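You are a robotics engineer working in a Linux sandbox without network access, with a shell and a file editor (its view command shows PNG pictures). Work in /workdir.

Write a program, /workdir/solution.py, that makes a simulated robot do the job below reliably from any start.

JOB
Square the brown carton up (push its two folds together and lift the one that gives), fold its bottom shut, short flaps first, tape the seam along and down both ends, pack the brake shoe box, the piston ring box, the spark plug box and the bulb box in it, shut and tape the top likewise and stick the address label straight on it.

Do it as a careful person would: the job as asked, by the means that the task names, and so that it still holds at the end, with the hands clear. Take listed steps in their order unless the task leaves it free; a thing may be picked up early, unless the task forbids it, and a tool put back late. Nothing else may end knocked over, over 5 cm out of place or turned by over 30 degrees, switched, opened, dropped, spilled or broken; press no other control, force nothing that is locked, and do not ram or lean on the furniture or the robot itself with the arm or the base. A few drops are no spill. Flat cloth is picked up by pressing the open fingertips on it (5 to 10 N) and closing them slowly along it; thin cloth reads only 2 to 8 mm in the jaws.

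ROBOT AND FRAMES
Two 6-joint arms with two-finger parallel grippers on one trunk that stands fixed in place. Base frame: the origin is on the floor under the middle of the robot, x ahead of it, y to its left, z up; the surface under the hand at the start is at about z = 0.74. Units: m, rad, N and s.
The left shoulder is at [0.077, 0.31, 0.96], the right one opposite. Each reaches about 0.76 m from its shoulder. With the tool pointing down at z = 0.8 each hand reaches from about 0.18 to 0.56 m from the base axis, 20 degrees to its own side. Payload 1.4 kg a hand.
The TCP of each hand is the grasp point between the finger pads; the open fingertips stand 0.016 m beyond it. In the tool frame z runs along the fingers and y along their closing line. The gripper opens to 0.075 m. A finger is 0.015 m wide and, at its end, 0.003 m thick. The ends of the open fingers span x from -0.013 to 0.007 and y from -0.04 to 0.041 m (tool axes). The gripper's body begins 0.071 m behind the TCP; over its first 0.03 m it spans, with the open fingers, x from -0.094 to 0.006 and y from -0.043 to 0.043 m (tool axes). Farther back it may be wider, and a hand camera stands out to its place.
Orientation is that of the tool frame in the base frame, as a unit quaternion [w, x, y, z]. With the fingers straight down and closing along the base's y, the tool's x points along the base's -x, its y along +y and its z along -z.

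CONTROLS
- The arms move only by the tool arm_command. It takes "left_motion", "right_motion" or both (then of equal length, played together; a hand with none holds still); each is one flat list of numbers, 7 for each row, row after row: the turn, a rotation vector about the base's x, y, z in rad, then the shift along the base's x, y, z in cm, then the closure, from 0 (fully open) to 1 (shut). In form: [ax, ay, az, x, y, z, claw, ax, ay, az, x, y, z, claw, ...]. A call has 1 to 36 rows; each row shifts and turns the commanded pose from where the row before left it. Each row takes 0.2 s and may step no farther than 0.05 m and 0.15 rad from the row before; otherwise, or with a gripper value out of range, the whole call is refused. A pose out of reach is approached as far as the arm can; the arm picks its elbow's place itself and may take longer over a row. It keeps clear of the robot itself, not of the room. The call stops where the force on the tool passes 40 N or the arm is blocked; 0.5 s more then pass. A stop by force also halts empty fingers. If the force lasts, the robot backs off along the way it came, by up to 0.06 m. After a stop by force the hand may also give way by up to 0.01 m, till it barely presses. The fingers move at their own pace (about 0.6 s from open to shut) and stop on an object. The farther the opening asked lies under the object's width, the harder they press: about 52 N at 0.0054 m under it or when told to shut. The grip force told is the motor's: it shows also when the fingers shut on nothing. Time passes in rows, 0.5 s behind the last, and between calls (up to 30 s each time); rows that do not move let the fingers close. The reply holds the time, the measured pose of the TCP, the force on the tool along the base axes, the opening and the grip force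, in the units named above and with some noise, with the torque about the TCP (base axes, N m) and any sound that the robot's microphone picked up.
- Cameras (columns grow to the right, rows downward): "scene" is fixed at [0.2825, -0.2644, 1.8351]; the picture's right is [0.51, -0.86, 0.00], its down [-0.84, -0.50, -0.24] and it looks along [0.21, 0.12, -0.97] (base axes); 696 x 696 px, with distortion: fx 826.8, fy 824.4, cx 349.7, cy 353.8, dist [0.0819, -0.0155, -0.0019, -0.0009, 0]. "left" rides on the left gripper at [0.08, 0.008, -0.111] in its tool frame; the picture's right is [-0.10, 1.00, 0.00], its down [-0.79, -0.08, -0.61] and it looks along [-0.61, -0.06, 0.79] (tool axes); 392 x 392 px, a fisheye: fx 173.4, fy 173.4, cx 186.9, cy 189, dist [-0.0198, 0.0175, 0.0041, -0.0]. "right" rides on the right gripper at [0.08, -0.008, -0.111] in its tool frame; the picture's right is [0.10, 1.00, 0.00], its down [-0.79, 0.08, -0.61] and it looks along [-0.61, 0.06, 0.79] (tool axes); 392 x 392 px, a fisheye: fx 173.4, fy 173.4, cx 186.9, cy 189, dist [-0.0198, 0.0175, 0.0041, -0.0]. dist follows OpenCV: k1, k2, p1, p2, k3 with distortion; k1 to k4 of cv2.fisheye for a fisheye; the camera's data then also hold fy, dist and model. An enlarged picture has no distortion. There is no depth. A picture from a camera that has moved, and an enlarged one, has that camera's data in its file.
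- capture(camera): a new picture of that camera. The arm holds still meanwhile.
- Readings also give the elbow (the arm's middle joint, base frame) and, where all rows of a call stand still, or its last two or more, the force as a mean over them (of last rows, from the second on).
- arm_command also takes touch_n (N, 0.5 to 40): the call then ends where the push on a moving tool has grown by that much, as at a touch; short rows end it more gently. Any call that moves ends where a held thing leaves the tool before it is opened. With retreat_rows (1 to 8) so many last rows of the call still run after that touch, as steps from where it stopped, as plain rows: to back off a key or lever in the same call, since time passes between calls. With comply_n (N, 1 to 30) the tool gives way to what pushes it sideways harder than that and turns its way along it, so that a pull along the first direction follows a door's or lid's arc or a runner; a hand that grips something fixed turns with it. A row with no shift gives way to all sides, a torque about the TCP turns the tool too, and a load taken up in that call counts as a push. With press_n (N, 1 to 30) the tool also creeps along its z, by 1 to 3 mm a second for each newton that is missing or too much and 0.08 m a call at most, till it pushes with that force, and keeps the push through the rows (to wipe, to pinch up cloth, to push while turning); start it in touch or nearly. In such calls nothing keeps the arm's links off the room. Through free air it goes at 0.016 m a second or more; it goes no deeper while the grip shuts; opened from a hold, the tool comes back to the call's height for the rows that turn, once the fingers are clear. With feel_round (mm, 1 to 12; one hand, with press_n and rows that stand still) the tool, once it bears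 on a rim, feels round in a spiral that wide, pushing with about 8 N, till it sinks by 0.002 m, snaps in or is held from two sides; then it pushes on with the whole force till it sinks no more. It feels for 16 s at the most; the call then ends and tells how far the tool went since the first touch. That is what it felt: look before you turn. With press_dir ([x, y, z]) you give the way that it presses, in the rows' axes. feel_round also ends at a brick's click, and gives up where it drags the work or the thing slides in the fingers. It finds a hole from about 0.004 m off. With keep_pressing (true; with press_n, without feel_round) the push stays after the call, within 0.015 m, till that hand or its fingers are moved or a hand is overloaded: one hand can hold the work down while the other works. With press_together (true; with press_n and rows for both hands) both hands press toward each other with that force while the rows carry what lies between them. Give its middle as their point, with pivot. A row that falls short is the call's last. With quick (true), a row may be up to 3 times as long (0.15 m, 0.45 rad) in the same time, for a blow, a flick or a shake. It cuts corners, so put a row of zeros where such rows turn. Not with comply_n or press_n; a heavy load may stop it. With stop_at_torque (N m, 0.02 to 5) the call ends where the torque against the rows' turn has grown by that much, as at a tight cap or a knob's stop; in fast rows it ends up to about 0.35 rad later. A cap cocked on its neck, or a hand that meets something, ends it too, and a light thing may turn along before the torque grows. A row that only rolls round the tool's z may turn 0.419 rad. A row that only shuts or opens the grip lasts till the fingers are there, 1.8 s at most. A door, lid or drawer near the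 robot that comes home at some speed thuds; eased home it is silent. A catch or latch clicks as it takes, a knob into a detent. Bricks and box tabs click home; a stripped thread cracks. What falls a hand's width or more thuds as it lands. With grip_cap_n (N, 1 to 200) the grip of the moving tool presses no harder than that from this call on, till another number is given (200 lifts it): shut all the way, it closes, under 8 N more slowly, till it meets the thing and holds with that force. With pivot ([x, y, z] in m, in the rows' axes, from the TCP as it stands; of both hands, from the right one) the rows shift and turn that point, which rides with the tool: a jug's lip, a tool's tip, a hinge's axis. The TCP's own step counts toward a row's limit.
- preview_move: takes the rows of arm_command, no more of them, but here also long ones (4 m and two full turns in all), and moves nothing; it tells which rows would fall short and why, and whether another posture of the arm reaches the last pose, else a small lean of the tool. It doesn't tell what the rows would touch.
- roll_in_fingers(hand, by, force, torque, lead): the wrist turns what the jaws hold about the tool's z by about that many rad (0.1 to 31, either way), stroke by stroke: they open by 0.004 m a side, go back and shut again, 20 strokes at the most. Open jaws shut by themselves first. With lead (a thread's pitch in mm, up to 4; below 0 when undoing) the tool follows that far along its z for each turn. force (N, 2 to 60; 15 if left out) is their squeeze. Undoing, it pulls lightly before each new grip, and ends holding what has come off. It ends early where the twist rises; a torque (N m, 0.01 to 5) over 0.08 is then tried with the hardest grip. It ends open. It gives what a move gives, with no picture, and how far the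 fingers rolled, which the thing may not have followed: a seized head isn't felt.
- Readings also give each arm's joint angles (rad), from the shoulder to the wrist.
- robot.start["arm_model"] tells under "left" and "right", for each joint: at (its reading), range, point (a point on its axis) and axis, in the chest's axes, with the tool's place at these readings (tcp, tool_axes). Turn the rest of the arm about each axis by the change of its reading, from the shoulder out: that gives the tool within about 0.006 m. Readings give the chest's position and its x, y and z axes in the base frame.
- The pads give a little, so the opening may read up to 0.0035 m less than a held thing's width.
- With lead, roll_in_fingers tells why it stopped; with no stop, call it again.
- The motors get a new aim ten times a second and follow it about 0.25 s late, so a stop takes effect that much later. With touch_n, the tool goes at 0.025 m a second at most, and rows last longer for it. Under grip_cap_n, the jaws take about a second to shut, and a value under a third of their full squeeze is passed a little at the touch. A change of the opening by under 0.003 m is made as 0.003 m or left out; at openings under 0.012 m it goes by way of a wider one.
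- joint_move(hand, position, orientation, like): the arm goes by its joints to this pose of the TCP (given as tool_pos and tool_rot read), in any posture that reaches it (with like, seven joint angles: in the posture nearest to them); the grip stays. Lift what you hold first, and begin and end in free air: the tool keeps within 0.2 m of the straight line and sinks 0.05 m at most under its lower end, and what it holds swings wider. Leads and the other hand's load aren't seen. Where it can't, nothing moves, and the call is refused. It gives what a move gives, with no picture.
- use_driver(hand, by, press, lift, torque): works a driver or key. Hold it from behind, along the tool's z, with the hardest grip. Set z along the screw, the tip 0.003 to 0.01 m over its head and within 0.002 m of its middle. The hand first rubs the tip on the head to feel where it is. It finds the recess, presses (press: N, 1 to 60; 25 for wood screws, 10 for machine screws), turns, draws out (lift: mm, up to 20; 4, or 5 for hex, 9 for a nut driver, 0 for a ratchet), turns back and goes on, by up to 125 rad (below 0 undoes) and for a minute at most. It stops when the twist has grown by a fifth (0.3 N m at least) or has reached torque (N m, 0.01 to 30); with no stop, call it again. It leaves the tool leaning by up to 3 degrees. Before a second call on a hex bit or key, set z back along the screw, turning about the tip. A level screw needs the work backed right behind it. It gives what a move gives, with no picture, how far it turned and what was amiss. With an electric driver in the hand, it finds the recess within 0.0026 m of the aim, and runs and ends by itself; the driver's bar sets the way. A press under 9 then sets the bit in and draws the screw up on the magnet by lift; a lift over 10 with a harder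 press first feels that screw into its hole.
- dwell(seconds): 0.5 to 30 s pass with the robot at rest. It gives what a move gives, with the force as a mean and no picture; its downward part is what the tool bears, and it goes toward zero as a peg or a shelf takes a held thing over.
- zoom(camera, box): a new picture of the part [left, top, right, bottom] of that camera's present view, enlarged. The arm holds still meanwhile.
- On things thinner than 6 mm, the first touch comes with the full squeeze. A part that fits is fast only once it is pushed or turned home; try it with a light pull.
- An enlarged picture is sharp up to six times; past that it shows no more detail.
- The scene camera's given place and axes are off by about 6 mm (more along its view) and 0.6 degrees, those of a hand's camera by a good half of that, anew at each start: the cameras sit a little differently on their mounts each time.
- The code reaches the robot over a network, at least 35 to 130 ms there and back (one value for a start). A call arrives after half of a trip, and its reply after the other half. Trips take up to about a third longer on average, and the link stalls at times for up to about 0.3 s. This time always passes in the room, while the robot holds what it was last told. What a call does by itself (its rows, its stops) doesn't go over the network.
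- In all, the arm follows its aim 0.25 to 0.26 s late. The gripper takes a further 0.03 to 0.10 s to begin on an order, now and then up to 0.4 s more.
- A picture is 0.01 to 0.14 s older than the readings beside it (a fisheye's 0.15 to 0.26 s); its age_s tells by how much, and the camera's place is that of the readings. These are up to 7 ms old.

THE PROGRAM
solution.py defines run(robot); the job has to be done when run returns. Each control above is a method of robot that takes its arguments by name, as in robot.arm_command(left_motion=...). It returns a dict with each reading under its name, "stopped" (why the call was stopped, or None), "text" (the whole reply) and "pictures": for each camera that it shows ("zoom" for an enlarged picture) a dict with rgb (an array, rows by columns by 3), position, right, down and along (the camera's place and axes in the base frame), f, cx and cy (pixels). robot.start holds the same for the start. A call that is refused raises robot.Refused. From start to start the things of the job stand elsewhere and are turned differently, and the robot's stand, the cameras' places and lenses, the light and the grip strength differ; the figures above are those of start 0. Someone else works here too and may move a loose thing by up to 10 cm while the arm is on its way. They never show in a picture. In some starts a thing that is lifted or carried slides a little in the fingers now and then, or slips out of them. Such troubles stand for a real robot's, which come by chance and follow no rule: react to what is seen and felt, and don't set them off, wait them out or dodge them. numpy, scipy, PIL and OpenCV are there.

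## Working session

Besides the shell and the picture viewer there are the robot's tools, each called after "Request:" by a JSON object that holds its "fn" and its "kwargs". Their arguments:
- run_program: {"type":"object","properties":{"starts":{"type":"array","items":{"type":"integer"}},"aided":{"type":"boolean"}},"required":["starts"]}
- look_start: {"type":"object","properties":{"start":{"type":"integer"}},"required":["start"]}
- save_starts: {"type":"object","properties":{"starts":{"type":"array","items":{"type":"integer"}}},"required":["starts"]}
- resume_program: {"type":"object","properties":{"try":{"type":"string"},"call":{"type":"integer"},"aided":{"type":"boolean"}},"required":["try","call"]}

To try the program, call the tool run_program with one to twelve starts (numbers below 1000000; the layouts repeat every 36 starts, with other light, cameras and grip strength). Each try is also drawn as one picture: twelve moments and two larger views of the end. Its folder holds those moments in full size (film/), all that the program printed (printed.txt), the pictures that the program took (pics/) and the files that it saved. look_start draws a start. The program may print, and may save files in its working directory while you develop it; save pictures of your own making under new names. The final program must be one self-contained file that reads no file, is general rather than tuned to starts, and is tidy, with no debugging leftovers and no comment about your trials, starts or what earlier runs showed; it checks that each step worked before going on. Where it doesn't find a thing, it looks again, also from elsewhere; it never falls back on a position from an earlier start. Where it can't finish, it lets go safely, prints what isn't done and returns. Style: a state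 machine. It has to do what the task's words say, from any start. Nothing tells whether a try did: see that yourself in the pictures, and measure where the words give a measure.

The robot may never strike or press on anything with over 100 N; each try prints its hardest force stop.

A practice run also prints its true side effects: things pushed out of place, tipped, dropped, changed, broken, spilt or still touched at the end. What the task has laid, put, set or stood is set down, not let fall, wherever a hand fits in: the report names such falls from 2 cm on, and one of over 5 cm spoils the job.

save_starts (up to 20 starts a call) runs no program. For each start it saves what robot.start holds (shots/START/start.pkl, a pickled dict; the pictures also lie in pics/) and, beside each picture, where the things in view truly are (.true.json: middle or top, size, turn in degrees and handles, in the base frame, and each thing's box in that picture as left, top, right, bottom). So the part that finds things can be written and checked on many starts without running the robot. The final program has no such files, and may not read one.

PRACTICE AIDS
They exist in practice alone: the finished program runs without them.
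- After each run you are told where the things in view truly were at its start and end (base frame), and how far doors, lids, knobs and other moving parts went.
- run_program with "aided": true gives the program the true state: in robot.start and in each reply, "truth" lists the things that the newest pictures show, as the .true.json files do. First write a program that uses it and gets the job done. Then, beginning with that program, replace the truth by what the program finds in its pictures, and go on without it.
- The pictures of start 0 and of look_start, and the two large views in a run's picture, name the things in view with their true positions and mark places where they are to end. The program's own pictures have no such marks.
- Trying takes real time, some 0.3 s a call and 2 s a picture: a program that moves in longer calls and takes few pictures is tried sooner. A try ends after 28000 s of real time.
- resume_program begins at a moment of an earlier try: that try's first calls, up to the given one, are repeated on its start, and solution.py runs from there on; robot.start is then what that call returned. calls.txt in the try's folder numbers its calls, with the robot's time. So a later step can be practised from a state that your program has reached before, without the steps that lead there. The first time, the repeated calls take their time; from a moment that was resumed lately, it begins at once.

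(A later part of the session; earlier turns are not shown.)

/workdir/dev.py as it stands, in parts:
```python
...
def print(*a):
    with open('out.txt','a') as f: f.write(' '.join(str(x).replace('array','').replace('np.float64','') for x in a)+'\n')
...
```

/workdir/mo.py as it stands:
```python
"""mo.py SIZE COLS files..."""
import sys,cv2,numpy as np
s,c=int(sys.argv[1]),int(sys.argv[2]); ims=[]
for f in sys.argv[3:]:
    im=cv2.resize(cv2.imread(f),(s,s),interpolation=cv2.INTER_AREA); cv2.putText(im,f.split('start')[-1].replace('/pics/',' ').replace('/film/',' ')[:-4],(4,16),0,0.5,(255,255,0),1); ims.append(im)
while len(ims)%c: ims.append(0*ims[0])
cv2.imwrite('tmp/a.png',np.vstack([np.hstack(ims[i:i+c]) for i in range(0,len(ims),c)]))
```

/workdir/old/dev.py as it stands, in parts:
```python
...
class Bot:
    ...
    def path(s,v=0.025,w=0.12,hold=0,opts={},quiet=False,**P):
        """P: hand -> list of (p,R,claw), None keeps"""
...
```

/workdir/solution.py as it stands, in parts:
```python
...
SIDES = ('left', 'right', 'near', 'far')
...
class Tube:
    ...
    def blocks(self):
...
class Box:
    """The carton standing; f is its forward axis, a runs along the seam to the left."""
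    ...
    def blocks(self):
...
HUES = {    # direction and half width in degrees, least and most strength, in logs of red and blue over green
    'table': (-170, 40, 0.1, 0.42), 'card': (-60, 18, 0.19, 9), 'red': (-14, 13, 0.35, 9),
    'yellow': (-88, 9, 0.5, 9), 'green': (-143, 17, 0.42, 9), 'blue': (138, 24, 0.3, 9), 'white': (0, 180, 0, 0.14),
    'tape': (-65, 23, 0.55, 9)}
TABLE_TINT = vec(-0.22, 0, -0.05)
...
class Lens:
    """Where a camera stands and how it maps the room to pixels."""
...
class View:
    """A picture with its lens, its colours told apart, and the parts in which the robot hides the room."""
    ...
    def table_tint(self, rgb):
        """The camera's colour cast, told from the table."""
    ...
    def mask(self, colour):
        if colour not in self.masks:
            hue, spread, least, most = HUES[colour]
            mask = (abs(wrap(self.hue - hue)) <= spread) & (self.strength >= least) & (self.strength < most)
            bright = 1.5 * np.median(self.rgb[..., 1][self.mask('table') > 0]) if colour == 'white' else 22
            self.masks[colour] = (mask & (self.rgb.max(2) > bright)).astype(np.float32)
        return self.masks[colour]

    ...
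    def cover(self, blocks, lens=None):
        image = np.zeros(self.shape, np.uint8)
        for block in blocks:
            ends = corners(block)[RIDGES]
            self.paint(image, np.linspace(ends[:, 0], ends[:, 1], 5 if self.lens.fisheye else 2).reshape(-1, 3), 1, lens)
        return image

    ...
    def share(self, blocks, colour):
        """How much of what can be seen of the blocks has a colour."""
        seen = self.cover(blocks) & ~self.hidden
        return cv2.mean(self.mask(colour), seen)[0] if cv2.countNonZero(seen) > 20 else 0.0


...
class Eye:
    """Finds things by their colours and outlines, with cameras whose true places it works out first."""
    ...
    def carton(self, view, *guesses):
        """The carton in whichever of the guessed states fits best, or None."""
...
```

```bash
cd /workdir && cmp solution.py sol120.py && echo same; cat runs/121_start176/printed.txt; ls runs/121_start176/pics | grep -v json | grep -v "left\|right" | tail -60 | tr '\n' ' '; grep -n "does not stay" -B32 -A6 solution.py
```

```text
same
turn: the carton does not stay in its place
turn: the carton does not stay in its place
turn: the carton does not stay in its place
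turn: the carton does not stay in its place
turn: the carton does not stay in its place
turn: the carton does not stay in its place
turn: the carton does not stay in its place
turn: the carton does not stay in its place
Not done: the step "turn" and those after it.
239_zoom.png 251_zoom.png 313_zoom.png 316_zoom.png 323_zoom.png 327_zoom.png 330_zoom.png 333_zoom.png 337_zoom.png 340_zoom.png 343_zoom.png 352_zoom.png 356_zoom.png 359_zoom.png 362_zoom.png 365_zoom.png 369_zoom.png 372_zoom.png 381_zoom.png 384_zoom.png 388_zoom.png 391_zoom.png 394_zoom.png 397_zoom.png 401_zoom.png 410_zoom.png 413_zoom.png 416_zoom.png 419_zoom.png 423_zoom.png 426_zoom.png 429_zoom.png 438_zoom.png 442_zoom.png 445_zoom.png 448_zoom.png 451_zoom.png 454_zoom.png 458_zoom.png 467_zoom.png 470_zoom.png 473_zoom.png 476_zoom.png 480_zoom.png 483_zoom.png 486_zoom.png 495_zoom.png 498_zoom.png 501_zoom.png 505_zoom.png 508_zoom.png 511_zoom.png 514_zoom.png 523_zoom.png 526_zoom.png 530_zoom.png 533_zoom.png 536_zoom.png 539_zoom.png 542_zoom.png 1676-        """Finds these items, and the feeder, anew."""
1677-        view = self.eye.view()
1678-        label = self.eye.label(view) or self.things['label']
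1679-        self.things.update(label=label, feeder=feeder(label))
1680-        for name in names:
1681-            self.things[name] = self.seek(name, lambda view: self.eye.item(view, name, self.carton), view)
1682-
1683-    def glance(self):
1684-        """Where the carton is, with the hands left where they are."""
1685-        self.view = self.eye.view(around=self.carton.c * (1, 1, 0) + 0.85 * Z)
1686-        return self.eye.carton(self.view, self.carton, *self.guesses)
1687-
1688-    def look(self):
1689-        """Parks the hands and looks at the carton."""
1690-        self.park()
1691-        self.carton = self.glance() or self.seek(
1692-            'carton', lambda view: self.eye.carton_anywhere(view, self.carton, *self.guesses))
1693-        self.guesses = []
1694-        return self.carton
1695-
1696-    def approach(self, aims_for):
1697-        """Brings the hands to their aims beside the carton, and again if it has been moved meanwhile."""
1698-        for _ in range(3):
1699-            before = self.carton
1700-            for hand, aim in zip(self.hands, aims_for(before)):
1701-                if aim is not None:
1702-                    self.arms.travel(hand, aim.but(push=ZERO), self.obstacles())
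1703-            now = self.glance()
1704-            if now and norm(now.c - before.c) < 0.015 and abs(now.yaw - before.yaw) < 5:
1705-                return before
1706-            self.carton = now or before
1707-            self.look()
1708:        raise Trouble('the carton does not stay in its place')
1709-
1710-    def take_flap(self, hand, aim):
1711-        self.arms.go(hand, aim, speed=0.08)
1712-        self.arms.grip(hand, SHUT, grip_cap_n=200)
1713-        if not 0.001 < hand.width < 0.007:
1714-            raise Trouble('the flap is not in the hand')
--
1733-            self.look()
1734-
1735-    def spot(self, x, y, ahead=0.0, leeway=(0.025, 0.05)):
1736-        """A place near this one where the carton can turn, and get so far ahead, clear of the table's edge and the label."""
1737-        def cost(xy):
1738-            gap = min(self.things[name].distance(vec(xy[0] + ahead, xy[1], self.things[name].centre[2])) for name in ('label', 'feeder'))
1739-            return norm(xy - (x, y)) + 3 * max(0, 0.18 - gap)
1740-
1741-        least = min(max(self.eye.edges[0] + 0.1, x - leeway[0]), x)
1742-        return min((vec(u, v) for u in np.linspace(least, x, 4) for v in np.linspace(y - leeway[1], y, 6)), key=cost)
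1743-
1744-    def work_pose(self, upright):
1745-        x = np.clip(self.eye.edges[0] + 0.105, 0.385, 0.45)
1746-        y = np.interp(x, (0.41, 0.45), (-0.075, -0.04) if upright else (-0.11, -0.06))
1747-        return self.spot(x, y), 19 if upright else np.interp(x, (0.41, 0.45), (15, 18))
1748-
1749-    # ---- items -----------------------------------------------------------
1750-    def pick(self, hand, name, choose):
1751-        """Takes an item with the grasp that choose gives for it."""
1752-        for _ in range(3):
1753-            item = self.things[name]
1754-            grasp = choose(item)
1755-            self.arms.travel(hand, grasp.pick.by(0.055 * Z), self.obstacles())
1756-            self.arms.settle(hand)
1757-            self.things[name] = self.eye.item_again(self.eye.view(hand), name, item)
1758-            if not self.things[name]:
1759-                del self.things[name]
1760-                raise Trouble('the %s is gone from its place' % name)
1761-            shift = self.things[name].centre - item.centre
1762-            if norm(shift) < 0.02 and abs(wrap(bearing(self.things[name].R[:, 0]) - bearing(item.R[:, 0]), 180)) < 10:
1763-                break
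1764-        else:
1765:            raise Trouble('the %s does not stay in its place' % name)
1766-        self.arms.go(hand, grasp.pick.by(shift + 0.03 * Z), grasp.pick.by(shift), speed=0.06)
1767-        self.arms.settle(hand)
1768-        self.arms.grip(hand, SHUT, grip_cap_n=25)
1769-        hand.trim = 0 * hand.trim
1770-        self.check_held(hand, name, grasp.width)
1771-        self.held = hand, name, self.things.pop(name), grasp
--
1870-        if plans[hand][1] is None:
1871-            return self.nudge(name)
1872-
1873-        def choose(item):
1874-            if item is not first:
1875-                plans[hand] = self.shelf(hand, name, item)
1876-            if plans[hand][1] is None:
1877-                raise Trouble('the %s is out of reach' % name)
1878-            return plans[hand][1]
1879-
1880-        self.park(hand.other)
1881-        grasp = self.pick(hand, name, choose)
1882-        aim, there = plans[hand][2]
1883-        self.arms.travel(hand, aim.by(0.06 * Z, grip=SHUT), self.obstacles())
1884-        self.set_down(hand, name, grasp, aim)
1885-        self.things[name] = there
1886-        self.arms.shift(hand, 0.07 * Z)
1887-
1888-    # ---- the gun ---------------------------------------------------------
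1889-    def lift_gun(self, grip):
1890-        hand = self.right
1891-        for _ in range(3):
1892-            planned = on_handle(self.things['gun'], grip)
1893-            if planned.R[2, 2] > -0.5 or ease(hand, [planned]) < 0.15:
1894-                return False
1895-            self.arms.travel(hand, planned.by(0.06 * Z), self.obstacles())
1896-            self.arms.settle(hand)
1897-            self.things['gun'] = self.eye.gun(self.eye.view(hand)) or self.seek('tape gun', self.eye.gun)
1898-            aim = on_handle(self.things['gun'], grip)
1899-            if norm(aim.point - planned.point) < 0.02 and norm(rotvec(aim.R @ planned.R.T)) < 0.35:
1900-                break
1901-        else:
1902:            raise Trouble('the tape gun does not stay in its place')
1903-        self.arms.go(hand, aim.by(0.04 * Z), aim, speed=0.06)
1904-        self.arms.settle(hand)
1905-        self.arms.grip(hand, SHUT, grip_cap_n=200)
1906-        hand.trim = 0 * hand.trim
1907-        self.check_held(hand, 'tape gun', np.mean(HANDLE_SECTION))
1908-        self.gun_home, self.pokes = self.gun_home or self.things['gun'], 0
--
1963-            self.park(hand)
1964-            self.things['gun'] = self.seek('tape gun', self.eye.gun)
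1965-
1966-    # ---- the label -------------------------------------------------------
1967-    def label_way(self, label):
1968-        """The best way to hold the label for both peeling and laying: its merit, the pitch and the grip."""
1969-        self.things.update(label=label, feeder=feeder(label))
1970-        box, ways = self.carton, []
1971-        blocks, under_lid = self.others('label', 'feeder') + box.blocks(), Block(box.c - 0.055 * Z, (SHORT, LONG, 0.1), box.R)
1972-        for pitch, skew, flip in product((10, 15, 20, 25, 30), range(-20, 21, 10), (1, -1)):
1973-            grip = label_grip(skew, flip)
1974-            merit = min(ease(self.left, peeling(label, pitch, grip), blocks),
1975-                        ease(self.left, lay_label(label_place(box), grip), [under_lid]), 0.5)
1976-            ways.append((merit - (pitch + abs(skew)) / 150, pitch, grip))
1977-        return max(ways, key=lambda way: way[0])
1978-
1979-    def take_label(self):
1980-        """Peels the label off its feeder; tells where it lay and how it is held."""
1981-        arms, hand = self.arms, self.left
1982-        now = self.seek('label', self.eye.label)
1983-        if self.label_way(now)[0] < 0.28:
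1984-            self.turn_to(vec(self.carton.c[0], -0.19), 10)
1985-        for _ in range(3):
1986-            label = now
1987-            _, pitch, grip = self.label_way(label)
1988-            before, pinch, *lifts = peeling(label, pitch, grip)
1989-            arms.travel(hand, before, self.obstacles())
1990-            arms.settle(hand)
1991-            now = self.eye.label_near(self.eye.view(around=label.centre), label) or self.seek('label', self.eye.label)
1992-            if norm(now.centre - label.centre) < 0.008:
1993-                break
1994-        else:
1995:            raise Trouble('the label does not stay in its place')
1996-        arms.go(hand, before.toward(pinch, 0.5), speed=0.04)
1997-        arms.learn(hand)
1998-        arms.go(hand, pinch, speed=0.04)
1999-        arms.settle(hand)
2000-        arms.grip(hand, SHUT, grip_cap_n=200)
2001-        hand.trim = 0 * hand.trim
--
2111-        arms.move(left.by(0.02 * Z, push=ZERO), right.by(0.02 * Z - 0.02 * tube.a, push=ZERO), speed=0.05)
2112-        return False
2113-
2114-    def square(self):
2115-        """Opens the carton between two fingertips, carries it to its place and bends it on till it stays open."""
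2116-        if abs(self.look().angle - 90) <= SQUARE_ENOUGH:
2117-            return 'stand'
2118-        self.bring_near()
2119-        arms, leans = self.arms, SQUEEZE_LEANS[self.setbacks % len(SQUEEZE_LEANS)]
2120-        goal = Tube((np.clip(self.eye.edges[0] + 0.12, 0.44, 0.47), -0.2), 0, 70)
2121-        tube = self.approach(lambda tube: beside_folds(tube, leans))
2122-        tube = tube.moved(tube.c + 0.005 * tube.a, tube.yaw)
2123-        if not self.open_up(tube, leans):
2124-            raise Trouble('the carton does not open')
2125-        left, right = squeeze(tube, 60, 8, (58, 0))
2126-        left_end, right_end = squeeze(goal, 60, 8, (58, 0))
2127-        self.guesses = [Tube(tube.c, tube.yaw, 50), goal, Tube(goal.c, 0, 10), Tube(goal.c, 0, 120)]
2128-        arms.move(left, right, speed=0.06, rate=20)
2129-        arms.move([aim.by(0.012 * Z, push=aim.push * (1, 1, 0) + 2 * Z) for aim in (left, left_end)] + [left_end],
2130-                  [right.by(0.012 * Z), right_end.by(0.012 * Z), right_end], speed=0.06, rate=20)
2131-
2132-        arms.go(self.right, *(bend(goal, angle, 2.5, down) for angle, down in ((75, 2), (90, 3), (105, 4), (115, 5))),
2133-                speed=0.06, rate=25)
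2134-        arms.go(self.right, bend(goal, 115, 1, 6))
2135-        arms.go(self.left, left_end.by(0.01 * goal.a + 0.005 * Z, push=ZERO), left_end.by(0.16 * goal.a + 0.1 * Z, push=ZERO))
2136-        arms.go(self.right, bend(goal, 135, 1, 8), speed=0.04)
2137-        arms.wait(CREASE_SETS)
2138-        arms.go(self.right, *(bend(goal, angle, 0, down) for angle, down in ((130, 3), (115, 2), (100, 1), (82, 0))),
2139-                speed=0.05, rate=25)
2140-        arms.shift(self.right, 0.08 * Z - 0.03 * goal.a)
2141-        self.carton, self.guesses = Tube(goal.c + 0.01 * goal.a, 0, 90), []
2142-        if abs(self.look().angle - 90) > SQUARE_ENOUGH:
2143:            raise Trouble('the carton does not stay square')
2144-        return 'clear'
2145-
2146-    def roll(self, tube, box, far_end):
2147-        """Stands a lying carton up by its near upper flap."""
2148-        arms, hand = self.arms, self.left
2149-
```

View /workdir/runs/121_start176/film.png

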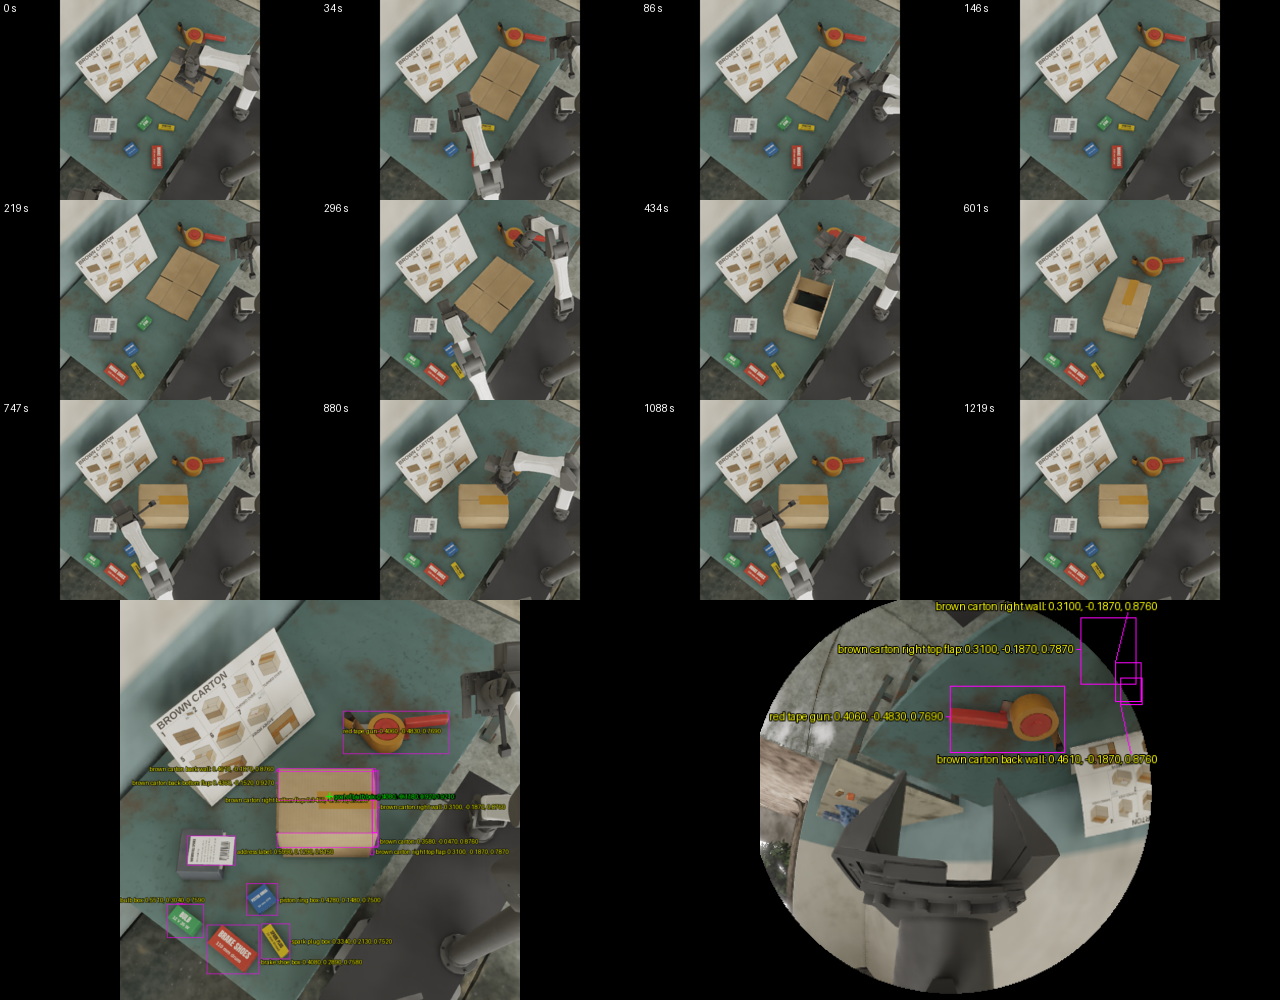

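```bash
cd /workdir && P=runs/121_start176/pics; python3 mo.py 330 4 $P/313_zoom.png $P/316_zoom.png $P/323_zoom.png $P/327_zoom.png $P/330_zoom.png $P/333_zoom.png $P/337_zoom.png $P/340_zoom.png; sed -n 1457,1545p solution.py; sed -n 1592,1640p solution.py; ls *.py | tr '\n' ' '
```

```text
    def carton_anywhere(self, view, *states):
        """The carton in one of these states, wherever it has got to."""
        for patch in view.patches('card', TABLE + 0.05, (self.edges[0] - 0.12, -0.62), (self.edges[0] + 0.44, 0.3))[:1]:
            return self.carton(view, *(state.moved(patch.centre, state.yaw + turn) for state in states for turn in (0, 40, -40)))
        return None

    def overview(self, view):
        """Whatever shows of the things as they lie at first."""
        self.table(view)
        carton = self.carton_anywhere(view, Tube(ZERO, 0, 2))
        things = {name: self.item(view, name, carton) for name in ITEMS}
        label = self.label(view)
        things.update(label=label, carton=carton, leaflet=self.leaflet(view, label))
        return {name: thing for name, thing in things.items() if thing}

    def gun(self, view):
        """The gun on either side or either edge, or None."""
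        def total(images, pose, x):
            parts = sketch(view, gun_at(x, x[2], pose))
            masks = [np.uint8(parts == value) for value in (1, 2, 3)]
            return np.array([(cv2.mean(image, mask)[0], cv2.countNonZero(mask)) for image, mask in zip(images, masks)]).T

        colours, region, found = ('red', 'tape', 'red'), ((self.edges[0] - 0.1, -0.9), (0.8, -0.1)), []
        evidence = [view.evidence(colour) for colour in colours]
        seeds = [patch.centre for colour in colours[:2] for patch in view.patches(colour, TABLE + 0.045, *region)[:2]]
        for pose in GUN_POSES if seeds else ():
            def worth(x):
                return np.dot(*total(evidence, pose, x))

            parts = HUB + 0.025 * Y * (pose[0] == 180), HANDLE - 0.04 * X
            start = max((vec(*(seed - gun_at(ZERO, yaw, pose).R @ part)[:2], yaw)
                         for seed, part, yaw in product(seeds, parts, range(0, 360, 15))), key=worth)
            x, merit = climb(worth, start, (0.016, 0.016, 12), 5)
            shares, areas = total([view.mask(colour) for colour in colours], pose, x)
            if areas[:2].min() > 20 and min(shares[0], np.average(shares[1:], weights=areas[1:])) > 0.6:
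                found.append((merit, pose, x))
        if not found:
            return None
        _, pose, x = max(found, key=lambda entry: entry[0])
        if pose is GUN_POSES[0]:
            x, _ = self.fit(view, lambda x: red_parts(gun_at(x, x[2], pose)), 'red', x, vec(0.02, 0.02, 20))
        return gun_at(x, x[2], pose)

    def carton(self, view, *guesses):
        """The carton in whichever of the guessed states fits best, or None."""
        def state(guess, x):
            return placed(guess, x).bent(x[3]) if len(x) > 3 else placed(guess, x)

        found = []
        for guess in guesses:
            free = isinstance(guess, Tube) and not guess.shut and guess.angle > 5
            for trial in [guess] + [guess.bent(angle) for angle in (2, 15, 30, 45, 60, 72, 110) if free]:
                x, worth = view.match(lambda x: placed(trial, x).blocks(), 'card', place_of(trial), (0.016, 0.016, 6))
                doubt = 0.01 * (trial is not guess) + 0.6 * min(norm(x[:2] - trial.c[:2]), 0.06)
                found.append((worth * (1 - doubt), placed(trial, x), x, free and trial.angle > 5))
        _, guess, x, free = max(found, key=lambda entry: entry[0])
        if isinstance(guess, Box):
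            guess = self.flaps(view, guess)
        x = np.r_[x, guess.angle] if free else x
        x, outline = self.fit(view, lambda x: state(guess, x).blocks(), 'card', x, vec(0.01, 0.01, 5, 2)[:len(x)])
        carton = state(guess, x)
        if outline.met < 0.2 or view.share(carton.blocks(), 'card') < 0.55:
            return None
        return self.flaps(view, carton) if isinstance(carton, Box) else carton

    @staticmethod
    def flaps(view, box):
        """The carton with its upper flaps at the angles where their free edges show."""
        light = cv2.GaussianBlur(np.log(view.rgb.sum(2)), (0, 0), 0.8)
        found = box.moved(box.c, box.yaw)
        for index, side in enumerate(SIDES):
            if box.angle[side] >= 90:
                continue
            across = np.cross(Z, box.out(side)) * (SHORT if index < 2 else LONG)
            angles = np.arange(-30, 100, 1.5)
            points = np.array([box.on(side, angle, FLAP, -CARD / 2) for angle in angles])[:, None]
            points = points + np.linspace(-0.42, 0.42, 25)[:, None] * across
            pixels = view.lens.project(points)
            step = unit((pixels[0, -1] - pixels[0, 0])[::-1] * (1, -1)) * 0.0025 * view.lens.scale(box.c)
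            seen = sample(view.hidden, pixels, 0, 1) == 0
            for block in [block for i, block in enumerate(box.blocks()) if i != 2 * index + 1]:
                seen &= ~hides(block, view.lens.position, points + 0.004 * Z)
            contrast = np.minimum(abs(sample(light, pixels + step) - sample(light, pixels - step)), 0.4)
            worth = (contrast * seen).sum(1) / (seen.sum(1) + 4)
            found.angle[side] = angles[np.argmax((worth + 0.02) * (1 + 2 * np.exp(-((angles - box.angle[side]) / 20) ** 2)))]
        return found

    @staticmethod
    def taped(view, box):
    def run(self):
        for _ in range(MOST_STEPS):
            try:
                if self.setbacks and self.carton:
                    self.look()
                self.state, self.setbacks = getattr(self, self.state)(), 0
            except self.troubles as trouble:
                print('%s: %s' % (self.state, trouble))
                self.setbacks += 1
                self.let_go()
            if not self.state:
                return
            if self.setbacks > MOST_SETBACKS:
                break
        self.let_go()
        print('Not done: the step "%s" and those after it.' % self.state)

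    def let_go(self):
        """Stops pressing, puts back what is held and takes the hands out of the way."""
        for _ in range(3):
            with suppress(*self.troubles):
                for hand in self.hands:
                    self.withdraw(hand)
                    self.arms.anchor(hand)
                if self.held:
                    self.put_back(*self.held)
                self.park()
                return

    def withdraw(self, hand):
        holding = self.held and self.held[0] is hand and (hand.width > 0.012 or self.held[1] == 'label')
        if self.held and self.held[0] is hand and not holding:
            self.released(hand)
        hand.trim = 0 * hand.trim
        here = Aim(hand.point(), hand.R, hand.aim.grip if holding else min(hand.aim.grip, closure(hand.width + 0.012)))
        self.arms.go(hand, here, hold=2)
        ways = [here.by(np.outer((0.3, 0.6, 1), 0.06 * unit(way))) for way in (Z, -hand.R[:, 2], Z - hand.R[:, 2], Z + hand.side * Y)]
        best = max(ways, key=lambda way: scores(hand, way.point - way.R @ TIP, np.array([way.R] * 3), self.obstacles(), hand.width).sum())
        self.arms.go(hand, best.but(point=best.point[-1]), speed=0.05)

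    def released(self, hand):
        self.held, hand.load, hand.carried = None, (0.0, ZERO), NOTHING

    def put_back(self, hand, name, there, way):
        if name == 'gun':
            return self.lay_gun(there, way)
        if name == 'label':
            return self.return_label(there, way)
        aim = way.at(there.centre, way.yaw, there.centre[2] - there.size[2] / 2)
arm.py dev.py exp.py exp_full.py exp_sq.py eye.py fin.py job.py kin.py lg.py lk.py mo.py montage.py plan.py plot.py rect.py s1.py sh.py sol117.py sol120.py solution.py stiff.py und.py vis.py 
```

View /workdir/tmp/a.png

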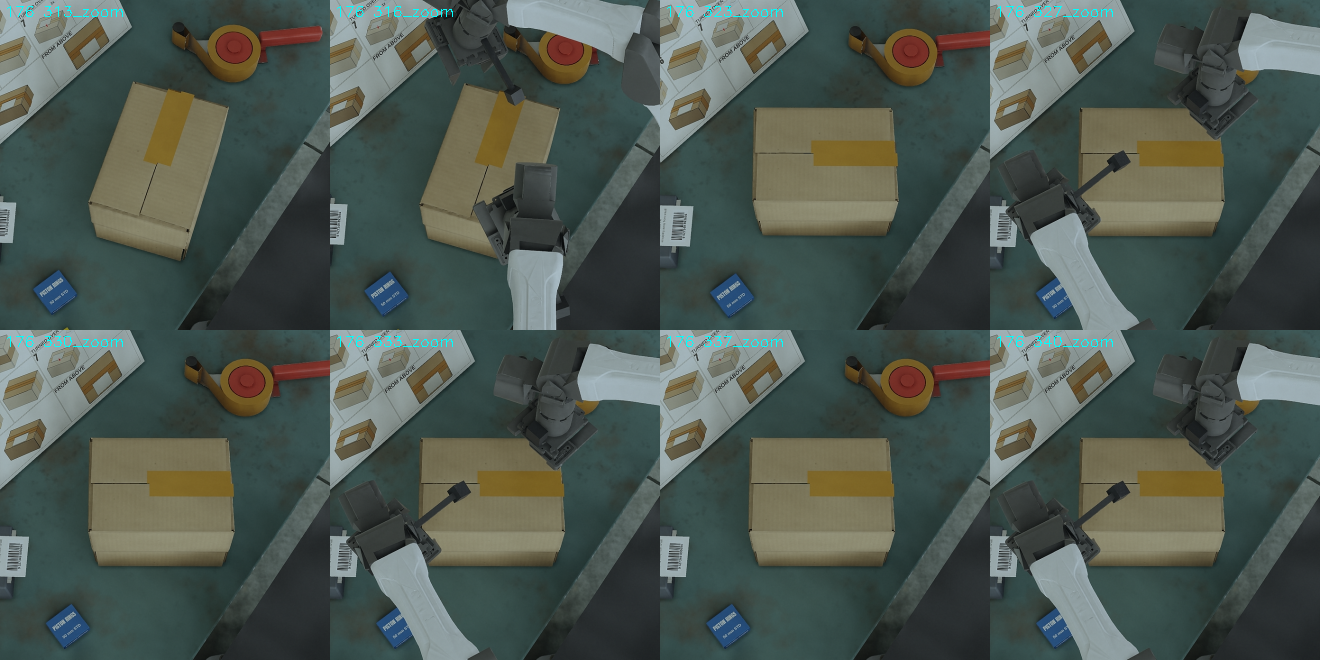

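```bash
cd /workdir; cat lk.py | head -40; grep -n "^class View" -A95 solution.py; grep -n "^class Eye" -A40 solution.py; cat runs/121_start176/pics/327_zoom.json | head -c 900
```

```text
"""lk.py SIZE COLS RUN:START:n,n,n ... : montage of recorded looks with the fitted carton"""
import sys; sys.path.insert(0,'/workdir/tmp')
from off import *
ims=[]
for arg in sys.argv[3:]:
    run,st,ns=arg.split(':'); d='/workdir/runs/%s_start%s'%(run,st); ns=[int(n) for n in ns.split(',')]
    fits={f['n']:f for f in records(d+'/fits.pkl')} if os.path.exists(d+'/fits.pkl') else {}
    rs=list(records(d+'/looks.pkl'))
    for n in ns:
        r=min(rs,key=lambda r:abs(r['n']-n)); e,v=restore(int(st),r); f=fits.get(r['n'])
        im=draw(v,f['found'].blocks() if f and f['found'] else [],k=1 if v.shape[0]>500 else 2); cv2.putText(im,'%s #%d'%(st,r['n']),(10,30),0,1,(255,255,255),2); ims.append(im)
sheet(ims,int(sys.argv[2]),int(sys.argv[1]))
1026:class View:
1027-    """A picture with its lens, its colours told apart, and the parts in which the robot hides the room."""
1028-
1029-    def __init__(self, rgb, lens):
1030-        self.lens = lens
1031-        rgb = cv2.GaussianBlur(rgb.astype(np.float32), (0, 0), 0.7) + 3
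1032-        self.rgb = rgb * np.exp(-self.table_tint(rgb)).astype(np.float32)
1033-        red, green, blue = np.log(self.rgb).transpose(2, 0, 1)
1034-        self.hue = np.degrees(np.arctan2(blue - green, red - green))
1035-        self.strength = np.hypot(red - green, blue - green)
1036-        self.shape, self.masks = green.shape, {}
1037-        self.hidden = (self.rgb.max(2) < 12).astype(np.uint8)
1038-
1039-    def table_tint(self, rgb):
1040-        """The camera's colour cast, told from the table."""
1041-        pixels = self.lens.project(np.array(list(product(np.arange(0.3, 0.66, 0.01), np.arange(-0.6, 0.3, 0.01), [TABLE]))))
1042-        logs = np.log(np.column_stack([sample(plane, pixels, 0, 1) for plane in rgb.transpose(2, 0, 1)]))
1043-        tints = (logs - logs[:, 1:2] - TABLE_TINT)[logs[:, 1] > 3.5]
1044-        tint = ZERO
1045-        for reach in (0.15, 0.1, 0.07, 0.05):
1046-            near = np.linalg.norm(tints - tint, axis=1) < reach
1047-            tint = np.median(tints[near], axis=0) if near.sum() > 30 else tint
1048-        return tint
1049-
1050-    def mask(self, colour):
1051-        if colour not in self.masks:
1052-            hue, spread, least, most = HUES[colour]
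1053-            mask = (abs(wrap(self.hue - hue)) <= spread) & (self.strength >= least) & (self.strength < most)
1054-            bright = 1.5 * np.median(self.rgb[..., 1][self.mask('table') > 0]) if colour == 'white' else 22
1055-            self.masks[colour] = (mask & (self.rgb.max(2) > bright)).astype(np.float32)
1056-        return self.masks[colour]
1057-
1058-    def shade(self, colour):
1059-        """How much of a colour each pixel holds; unlike the mask it mixes evenly across an edge."""
1060-        if colour == 'white':
1061-            return self.rgb.min(2)
1062-        hue = HUES[colour][0]
1063-        return self.rgb @ np.float32((cos(hue), -cos(hue) - sin(hue), sin(hue)))
1064-
1065-    def paint(self, image, points, value=1, lens=None):
1066-        """Fills the convex hull of some points of the room."""
1067-        pixels = np.clip((lens or self.lens).project(points), -2000, 2000)
1068-        cv2.fillConvexPoly(image, cv2.convexHull(np.int32(16 * pixels)), value, shift=4)
1069-
1070-    def cover(self, blocks, lens=None):
1071-        image = np.zeros(self.shape, np.uint8)
1072-        for block in blocks:
1073-            ends = corners(block)[RIDGES]
1074-            self.paint(image, np.linspace(ends[:, 0], ends[:, 1], 5 if self.lens.fisheye else 2).reshape(-1, 3), 1, lens)
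1075-        return image
1076-
1077-    def evidence(self, colour):
1078-        """For each pixel, how much it speaks for a thing of this colour being there."""
1079-        return (1.3 * self.mask(colour) - 0.3 - 0.7 * self.mask('table')) * (1 - self.hidden)
1080-
1081-    def map(self, image, height, low, high):
1082-        """An image as it would lie at a height, between two corners of the table."""
1083-        grid = np.meshgrid(*(np.arange(a, b, CELL) for a, b in zip(low, high)), [height], indexing='ij')
1084-        return sample(image, self.lens.project(np.stack(grid, -1)[:, :, 0]))
1085-
1086-    def rims(self, colour, height, low, high):
1087-        """The outlines of the patches of a colour as they would lie at a height, the largest first."""
1088-        cells = np.uint8(self.map(self.mask(colour) * (1 - self.hidden), height, low, high) > 0.5)
1089-        cells = cv2.morphologyEx(cells, cv2.MORPH_CLOSE, np.ones((3, 3), np.uint8))
1090-        cells = cv2.morphologyEx(cells, cv2.MORPH_OPEN, np.ones((3, 3), np.uint8))
1091-        rims = cv2.findContours(cells, cv2.RETR_EXTERNAL, cv2.CHAIN_APPROX_NONE)[0]
1092-        return [np.float32(low + CELL * rim[:, 0, ::-1]) for rim in sorted(rims, key=cv2.contourArea, reverse=True)]
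1093-
1094-    def patches(self, colour, height, low, high):
1095-        """The patches of a colour as flat blocks with x the long way."""
1096-        rectangles = map(cv2.minAreaRect, self.rims(colour, height, low, high))
1097-        return [Block(vec(*centre, height), vec(max(size) + CELL, min(size) + CELL, 0),
1098-                      rot(Z, wrap(yaw + 90 * (size[1] > size[0]), 180))) for centre, size, yaw in rectangles]
1099-
1100-    def match(self, model, colour, start, steps, rounds=4):
1101-        """Climbs to the numbers for which the model's blocks cover the most of a colour and the least of others."""
1102-        evidence = self.evidence(colour)
1103-
1104-        def worth(x):
1105-            cover = self.cover(model(x))
1106-            return cv2.mean(evidence, cover)[0] * cv2.countNonZero(cover)
1107-
1108-        return climb(worth, start, steps, rounds)
1109-
1110-    def share(self, blocks, colour):
1111-        """How much of what can be seen of the blocks has a colour."""
1112-        seen = self.cover(blocks) & ~self.hidden
1113-        return cv2.mean(self.mask(colour), seen)[0] if cv2.countNonZero(seen) > 20 else 0.0
1114-
1115-
1116-class Outline:
1117-    """Points on the outline of a thing in a view, and where the picture shows that outline to be."""
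1118-
1119-    def __init__(self, view, lens, blocks, colour, before, reach):
1120-        owners, places, ways = [], [], []
1121-        for index, block in enumerate(blocks):
1228:class Eye:
1229-    """Finds things by their colours and outlines, with cameras whose true places it works out first."""
1230-
1231-    def __init__(self, arms):
1232-        self.arms = arms
1233-        self.mounts = dict.fromkeys(('scene', 'left', 'right'), np.zeros(6))    # shift and turn, in the lens's axes
1234-        self.scene = Lens(arms.robot.start['pictures']['scene'])
1235-        self.edges = None             # the table's near and left edge
1236-        self.brink = np.inf           # that left edge as the left hand has seen it
1237-
1238-    # ---- pictures --------------------------------------------------------
1239-    @staticmethod
1240-    def true_lens(told, mount, hand=None, chain=None, q=None):
1241-        lens = told.moved(turned(told.R @ mount[3:]), told.position, told.R @ mount[:3])
1242-        if hand:
1243-            (p, R), (true_p, true_R) = hand.told.chain(q)[:2], chain.chain(q)[:2]
1244-            lens = lens.moved(true_R @ R.T, p, true_p - p)
1245-        return lens
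1246-
1247-    def view(self, hand=None, around=None):
1248-        """A picture by a hand's camera or by the scene camera, this one enlarged around a point if given."""
1249-        camera = hand.name if hand else 'scene'
1250-        if hand:
1251-            self.arms.wait(0.8)
1252-        if around is None:
1253-            picture = self.arms.read(self.arms.robot.capture(camera=camera))['pictures'][camera]
1254-        else:
1255-            half = min(340, 0.3 * self.scene.scale(around))
1256-            middle = np.clip(self.scene.project(around), half, 695 - half)
1257-            box = [int(edge) for edge in (*(middle - half), *(middle + half))]
1258-            picture = self.arms.read(self.arms.robot.zoom(camera=camera, box=box))['pictures']['zoom']
1259-        told = Lens(picture)
1260-        view = View(picture['rgb'], self.true_lens(told, self.mounts[camera], hand, hand, hand and hand.q))
1261-        view.taken = told, hand, hand and hand.q
1262-        for arm in self.arms.hands:
1263-            self.blot(view, arm, arm is hand)
1264-        return view
1265-
1266-    @staticmethod
1267-    def blot(view, hand, own):
1268-        """Marks where an arm hides the room."""
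{"position": [0.1181, 0.3264, 2.1456], "right": [-0.8151, -0.5793, 0.0], "down": [-0.5349, 0.7525, -0.3842], "along": [0.2226, -0.3131, -0.9233], "f": 1623.5, "cx": 322.1, "cy": 334.1, "age_s": 0.028}
```

```bash
cd /workdir && ls -t tmp/*.py | head -12; grep -n "    def view" -A32 solution.py; grep -n "^class Box" -A22 solution.py; grep -n "COLOURS\s*=" -A14 solution.py
```

```text
tmp/pick.py
tmp/u5.py
tmp/u4.py
tmp/u3.py
tmp/off.py
tmp/u2.py
tmp/u1.py
tmp/u.py
tmp/t39.py
tmp/t38.py
tmp/t37.py
tmp/t36.py
1247:    def view(self, hand=None, around=None):
1248-        """A picture by a hand's camera or by the scene camera, this one enlarged around a point if given."""
1249-        camera = hand.name if hand else 'scene'
1250-        if hand:
1251-            self.arms.wait(0.8)
1252-        if around is None:
1253-            picture = self.arms.read(self.arms.robot.capture(camera=camera))['pictures'][camera]
1254-        else:
1255-            half = min(340, 0.3 * self.scene.scale(around))
1256-            middle = np.clip(self.scene.project(around), half, 695 - half)
1257-            box = [int(edge) for edge in (*(middle - half), *(middle + half))]
1258-            picture = self.arms.read(self.arms.robot.zoom(camera=camera, box=box))['pictures']['zoom']
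1259-        told = Lens(picture)
1260-        view = View(picture['rgb'], self.true_lens(told, self.mounts[camera], hand, hand, hand and hand.q))
1261-        view.taken = told, hand, hand and hand.q
1262-        for arm in self.arms.hands:
1263-            self.blot(view, arm, arm is hand)
1264-        return view
1265-
1266-    @staticmethod
1267-    def blot(view, hand, own):
1268-        """Marks where an arm hides the room."""
1269-        p, R, joints, _ = hand.chain(hand.q)
1270-        hulls = [(FINGER_HULL + hand.width / 2 * Y) * (1, side, 1) for side in (1, -1)] + [PALM_HULL]
1271-        hulls += [ball[:3] + ball[3] * SPOKES for ball in hand.carried] + [CAMERA_HULL] * (not own)
1272-        hulls = [p + hull @ R.T for hull in hulls]
1273-        if not own:
1274-            links = np.vstack([joints[1:5], p + R @ (-0.044, 0, -0.166)])
1275-            hulls += [np.vstack([a + 0.058 * SPOKES, b + 0.058 * SPOKES]) for a, b in zip(links, links[1:])]
1276-        for hull in hulls:
1277-            if own or ((hull - view.lens.position) @ view.lens.R[:, 2]).min() > 0:
1278-                view.paint(view.hidden, hull)
1279-
537:class Box:
538-    """The carton standing; f is its forward axis, a runs along the seam to the left."""
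539-
540-    def __init__(self, xy, yaw, rim, angle=None):
541-        self.c, self.yaw, self.rim = vec(xy[0], xy[1], rim), yaw, rim
542-        self.R = rot(Z, yaw)
543-        self.f, self.a, _ = self.R.T
544-        self.angle = dict(angle or dict.fromkeys(SIDES, 0.0))     # of the upper flaps, inward
545-
546-    def moved(self, xy, yaw):
547-        return Box(xy, yaw, self.rim, self.angle)
548-
549-    def out(self, side):
550-        return {'left': self.a, 'right': -self.a, 'near': -self.f, 'far': self.f}[side]
551-
552-    def crease(self, side):
553-        if side in ('near', 'far'):
554-            return self.c + SHORT / 2 * self.out(side)
555-        return self.c + LONG / 2 * self.out(side) - 0.004 * Z
556-
557-    def axes(self, side, angle):
558-        """The way a flap runs from its crease, and its outward normal."""
559-        out = self.out(side)
1182:COLOURS = {**dict(zip(ITEMS, ('red', 'blue', 'yellow', 'green'))), 'label': 'white', 'carton': 'card'}
1183-FLAW_SPREAD = np.r_[np.radians((0.8, 0.8, 0.8, 3, 2, 3)), [0.015] * 3, np.radians([0.3] * 3)]
1184-MOUNT_SPREAD = np.r_[[0.006] * 3, np.radians([0.6] * 3)]
1185-FINGER_HULL = np.array([(-0.015, -0.002, 0.019), (0.009, -0.002, 0.019), (0.009, 0.005, 0.019), (-0.015, 0.005, 0.019),
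1186-                        (0.009, -0.002, -0.071), (0.009, 0.03, -0.06), (-0.09, -0.002, -0.065), (-0.09, 0.03, -0.065)])
1187-PALM_HULL = np.array(list(product((-0.09, 0.014), (-0.055, 0.055), (-0.062, -0.09, -0.12, -0.2))))
1188-CAMERA_HULL = np.array(list(product((0.0, 0.105), (-0.03, 0.03), (-0.08, -0.15))))
1189-CIRCLE = np.array([heading(angle) for angle in range(0, 360, 20)])
1190-SPOKES = np.array([unit(way) for way in product((-1, 0, 1), repeat=3) if any(way)])
1191-
1192-
1193-def placed(thing, x):
1194-    """A thing as it lies on the table, with another x, y and yaw."""
1195-    if isinstance(thing, Block):
1196-        return Block(vec(x[0], x[1], thing.centre[2]), thing.size, rot(Z, x[2]))
```

```bash
cd /workdir && cat > tmp/g1.py <<'E'
import sys,json,cv2,numpy as np
sys.path.insert(0,'/workdir')
import solution as S
from solution import *
print(HUES, TABLE_TINT)
def load(n,st=176,run=121):
    f=f'runs/{run}_start{st}/pics/{n:03d}_zoom'
    d=json.load(open(f+'.json')); d['rgb']=cv2.imread(f+'.png')[...,::-1].copy()
    return View(d['rgb'],Lens(d)),d
e=Eye.__new__(Eye)
ims=[]
for n in (316,323,327,330,333):
    v,d=load(n)
    g=Box((0.409,-0.118),-55,0.93,dict.fromkeys(SIDES,90.0))
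    raw=cv2.GaussianBlur(d['rgb'].astype(np.float32),(0,0),0.7)+3
    print(n,'tint',v.table_tint(raw).round(3),'share',round(v.share(g.blocks(),'card'),2))
    c=v.cover(g.blocks())>0
    print('   hue',np.percentile(v.hue[c],(10,50,90)).round(1),'strength',np.percentile(v.strength[c],(10,50,90)).round(2))
    r=e.carton(v,g); print('   ',r and (r.c.round(3),round(r.yaw,1)))
    im=d['rgb'][...,::-1].copy(); im[v.mask('card')>0]=(255,0,255); ims.append(cv2.resize(im,(330,330)))
cv2.imwrite('tmp/a.png',np.hstack(ims))
E
python3 tmp/g1.py; sed -n 1116,1180p solution.py; grep -n "    def fit" -A22 solution.py
```

```text
{'table': (-170, 40, 0.1, 0.42), 'card': (-60, 18, 0.19, 9), 'red': (-14, 13, 0.35, 9), 'yellow': (-88, 9, 0.5, 9), 'green': (-143, 17, 0.42, 9), 'blue': (138, 24, 0.3, 9), 'white': (0, 180, 0, 0.14), 'tape': (-65, 23, 0.55, 9)} [-0.22  0.   -0.05]
316 tint [-0.103  0.     0.006] share 0.61
   hue [-162.1  -61.7  -58.7] strength [0.03 0.31 0.68]
    None
323 tint [-0.107  0.     0.011] share 0.91
   hue [-72.  -61.1 -59.3] strength [0.23 0.3  0.94]
    (array([ 0.405, -0.1  ,  0.93 ]), np.float64(-54.7))
327 tint [0.125 0.    0.058] share 0.0
   hue [-164.2 -105.7  -85.5] strength [0.25 0.33 0.94]
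    None
330 tint [-0.108  0.     0.011] share 0.91
   hue [-72.  -61.  -59.2] strength [0.23 0.3  0.94]
    (array([ 0.405, -0.1  ,  0.93 ]), np.float64(-54.6))
333 tint [0.125 0.    0.058] share 0.0
   hue [-164.3 -105.7  -85.5] strength [0.25 0.33 0.94]
    None
class Outline:
    """Points on the outline of a thing in a view, and where the picture shows that outline to be."""

    def __init__(self, view, lens, blocks, colour, before, reach):
        owners, places, ways = [], [], []
        for index, block in enumerate(blocks):
            facing = (lens.position - block.centre) @ block.R
            for i, j in RIDGES:
                middle, way = (CORNERS[i] + CORNERS[j]) / 2 * block.size, (CORNERS[i] - CORNERS[j]) * block.size
                seen = ((facing - middle) * np.sign(middle + 1e-9 * (CORNERS[i] + CORNERS[j])) > 0).sum()
                count = int(min(norm(way) * lens.scale(block.centre) / 4, 6 + norm(way) / 0.012))
                if count and seen == 1:
                    places += list(middle + np.linspace(-0.5, 0.5, 2 * count + 1)[1::2, None] * way)
                    owners, ways = owners + [index] * count, ways + [unit(block.R @ way)] * count
        self.owners, self.places = np.array(owners, int), np.reshape(places, (-1, 3))
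        points = self.points(blocks)
        pixels = lens.project(points)
        along = lens.project(points + 0.001 * np.reshape(ways, (-1, 3))) - pixels
        normals = along[:, ::-1] * (1, -1) / (np.linalg.norm(along, axis=1, keepdims=True) + 1e-9)
        cover = view.cover(blocks, lens)
        ahead, behind = (sample(cover, pixels + side * 2 * normals, 0) for side in (1, -1))
        normals[ahead > 0] *= -1
        steps = np.arange(-reach - 2.5, reach + 3, 0.5)
        lines = pixels[:, None] + steps[:, None] * normals[:, None]
        blind = sample(view.hidden | view.cover(before, lens), lines, 0, 1)
        shade, mask = sample(view.shade(colour), lines), sample(view.mask(colour), lines)
        falls = np.maximum(shade[:, 3:-5] - shade[:, 5:-3], 0)
        likely = mask[:, :-8] * (1 - 0.9 * mask[:, 8:]) * (1 - (blind[:, :-8] | blind[:, 8:]))
        low, peak, high = falls[:, :-2], falls[:, 1:-1], falls[:, 2:]
        worth = peak * likely[:, 1:-1] * (peak >= np.maximum(low, high))
        best = np.arange(len(worth)), np.argmax(worth * np.exp(-(steps[5:-5] / reach) ** 2 / 2), axis=1)
        offsets = steps[5:-5][best[1]] + (0.25 * (high - low) / (2 * peak - low - high + 1e-6))[best]
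        wanted = (ahead != behind) & (blind[:, len(steps) // 2] == 0)
        found = wanted & (worth[best] > 0.3 * peak[best]) & (peak[best] > 3)
        self.offsets = offsets[found]
        self.met = (abs(self.offsets) < 2).sum() / (wanted.sum() + 3)     # the share of it that is where it should be
        self.owners, self.places, self.normals = self.owners[found], self.places[found], normals[found]
        self.pixels = pixels[found] + self.offsets[:, None] * self.normals

    def points(self, blocks):
        centres, axes = np.array([block.centre for block in blocks]), np.array([block.R for block in blocks])
        return centres[self.owners] + np.einsum('nij,nj->ni', axes[self.owners], self.places)

    def errors(self, lens, blocks):
        return ((lens.project(self.points(blocks)) - self.pixels) * self.normals).sum(1)


def adjust(scene, start, spread, reaches, outlines=None):
    """Finds the numbers for which the outlines fit. For any numbers, scene gives a list of sightings:
    the view, its lens, a thing's blocks, its colour, and the blocks that hide it."""
    x, given = np.array(start, float), outlines
    for reach in reaches:
        outlines = given or [Outline(*sighting, reach) for sighting in scene(x)]

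        def errors(trial):
            pixels = np.concatenate([outline.errors(*sighting[1:3]) for outline, sighting in zip(outlines, scene(trial))])
            soft = 0.25 * reach + 0.3
            return np.r_[soft * np.sign(pixels) * np.sqrt(np.log1p((pixels / soft) ** 2)), 2 * (trial - start) / spread]

        x = least_squares(errors, x, x_scale=spread, max_nfev=8, xtol=1e-3, ftol=1e-3).x
    return x, outlines


# --------------------------------------------------------------------------
# Finding the things
1290:    def fit(view, model, colour, start, spread):
1291-        """Brings a model's outline on to the one in the picture; it has to be near it already."""
1292-        reach = np.clip(0.008 * view.lens.scale(model(start)[0].centre), 4, 9)
1293-        x, (outline,) = adjust(lambda x: [(view, view.lens, model(x), colour, ())], start, spread,
1294-                               (reach, 0.6 * reach, 3, 2.5))
1295-        return x, outline
1296-
1297-    # ---- the cameras' true places ------------------------------------------
1298-    @staticmethod
1299-    def sightings(view, lens, things, before):
1300-        return [(view, lens, blocks_of(thing), COLOURS[name], before[name]) for name, thing in things.items()]
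1301-
1302-    def align(self, view, things, before):
1303-        """The outlines of known things in a picture of a hand that may be some degrees off."""
1304-        _, hand, q = view.taken
1305-        pivot, marks = hand.chain(q)[0], []
1306-        for name, thing in things.items():
1307-            inside = [block.centre + (k * CORNERS * block.size) @ block.R.T for block in blocks_of(thing)
1308-                      for k in ((0.9, 0.6) if name == 'carton' else (0.5,))]
1309-            marks.append((cv2.GaussianBlur(view.evidence(COLOURS[name]), (0, 0), 2), np.vstack(inside)))
1310-
1311-        def lens(x):
1312-            return view.lens.moved(turned(x[3:]), pivot, x[:3])
```

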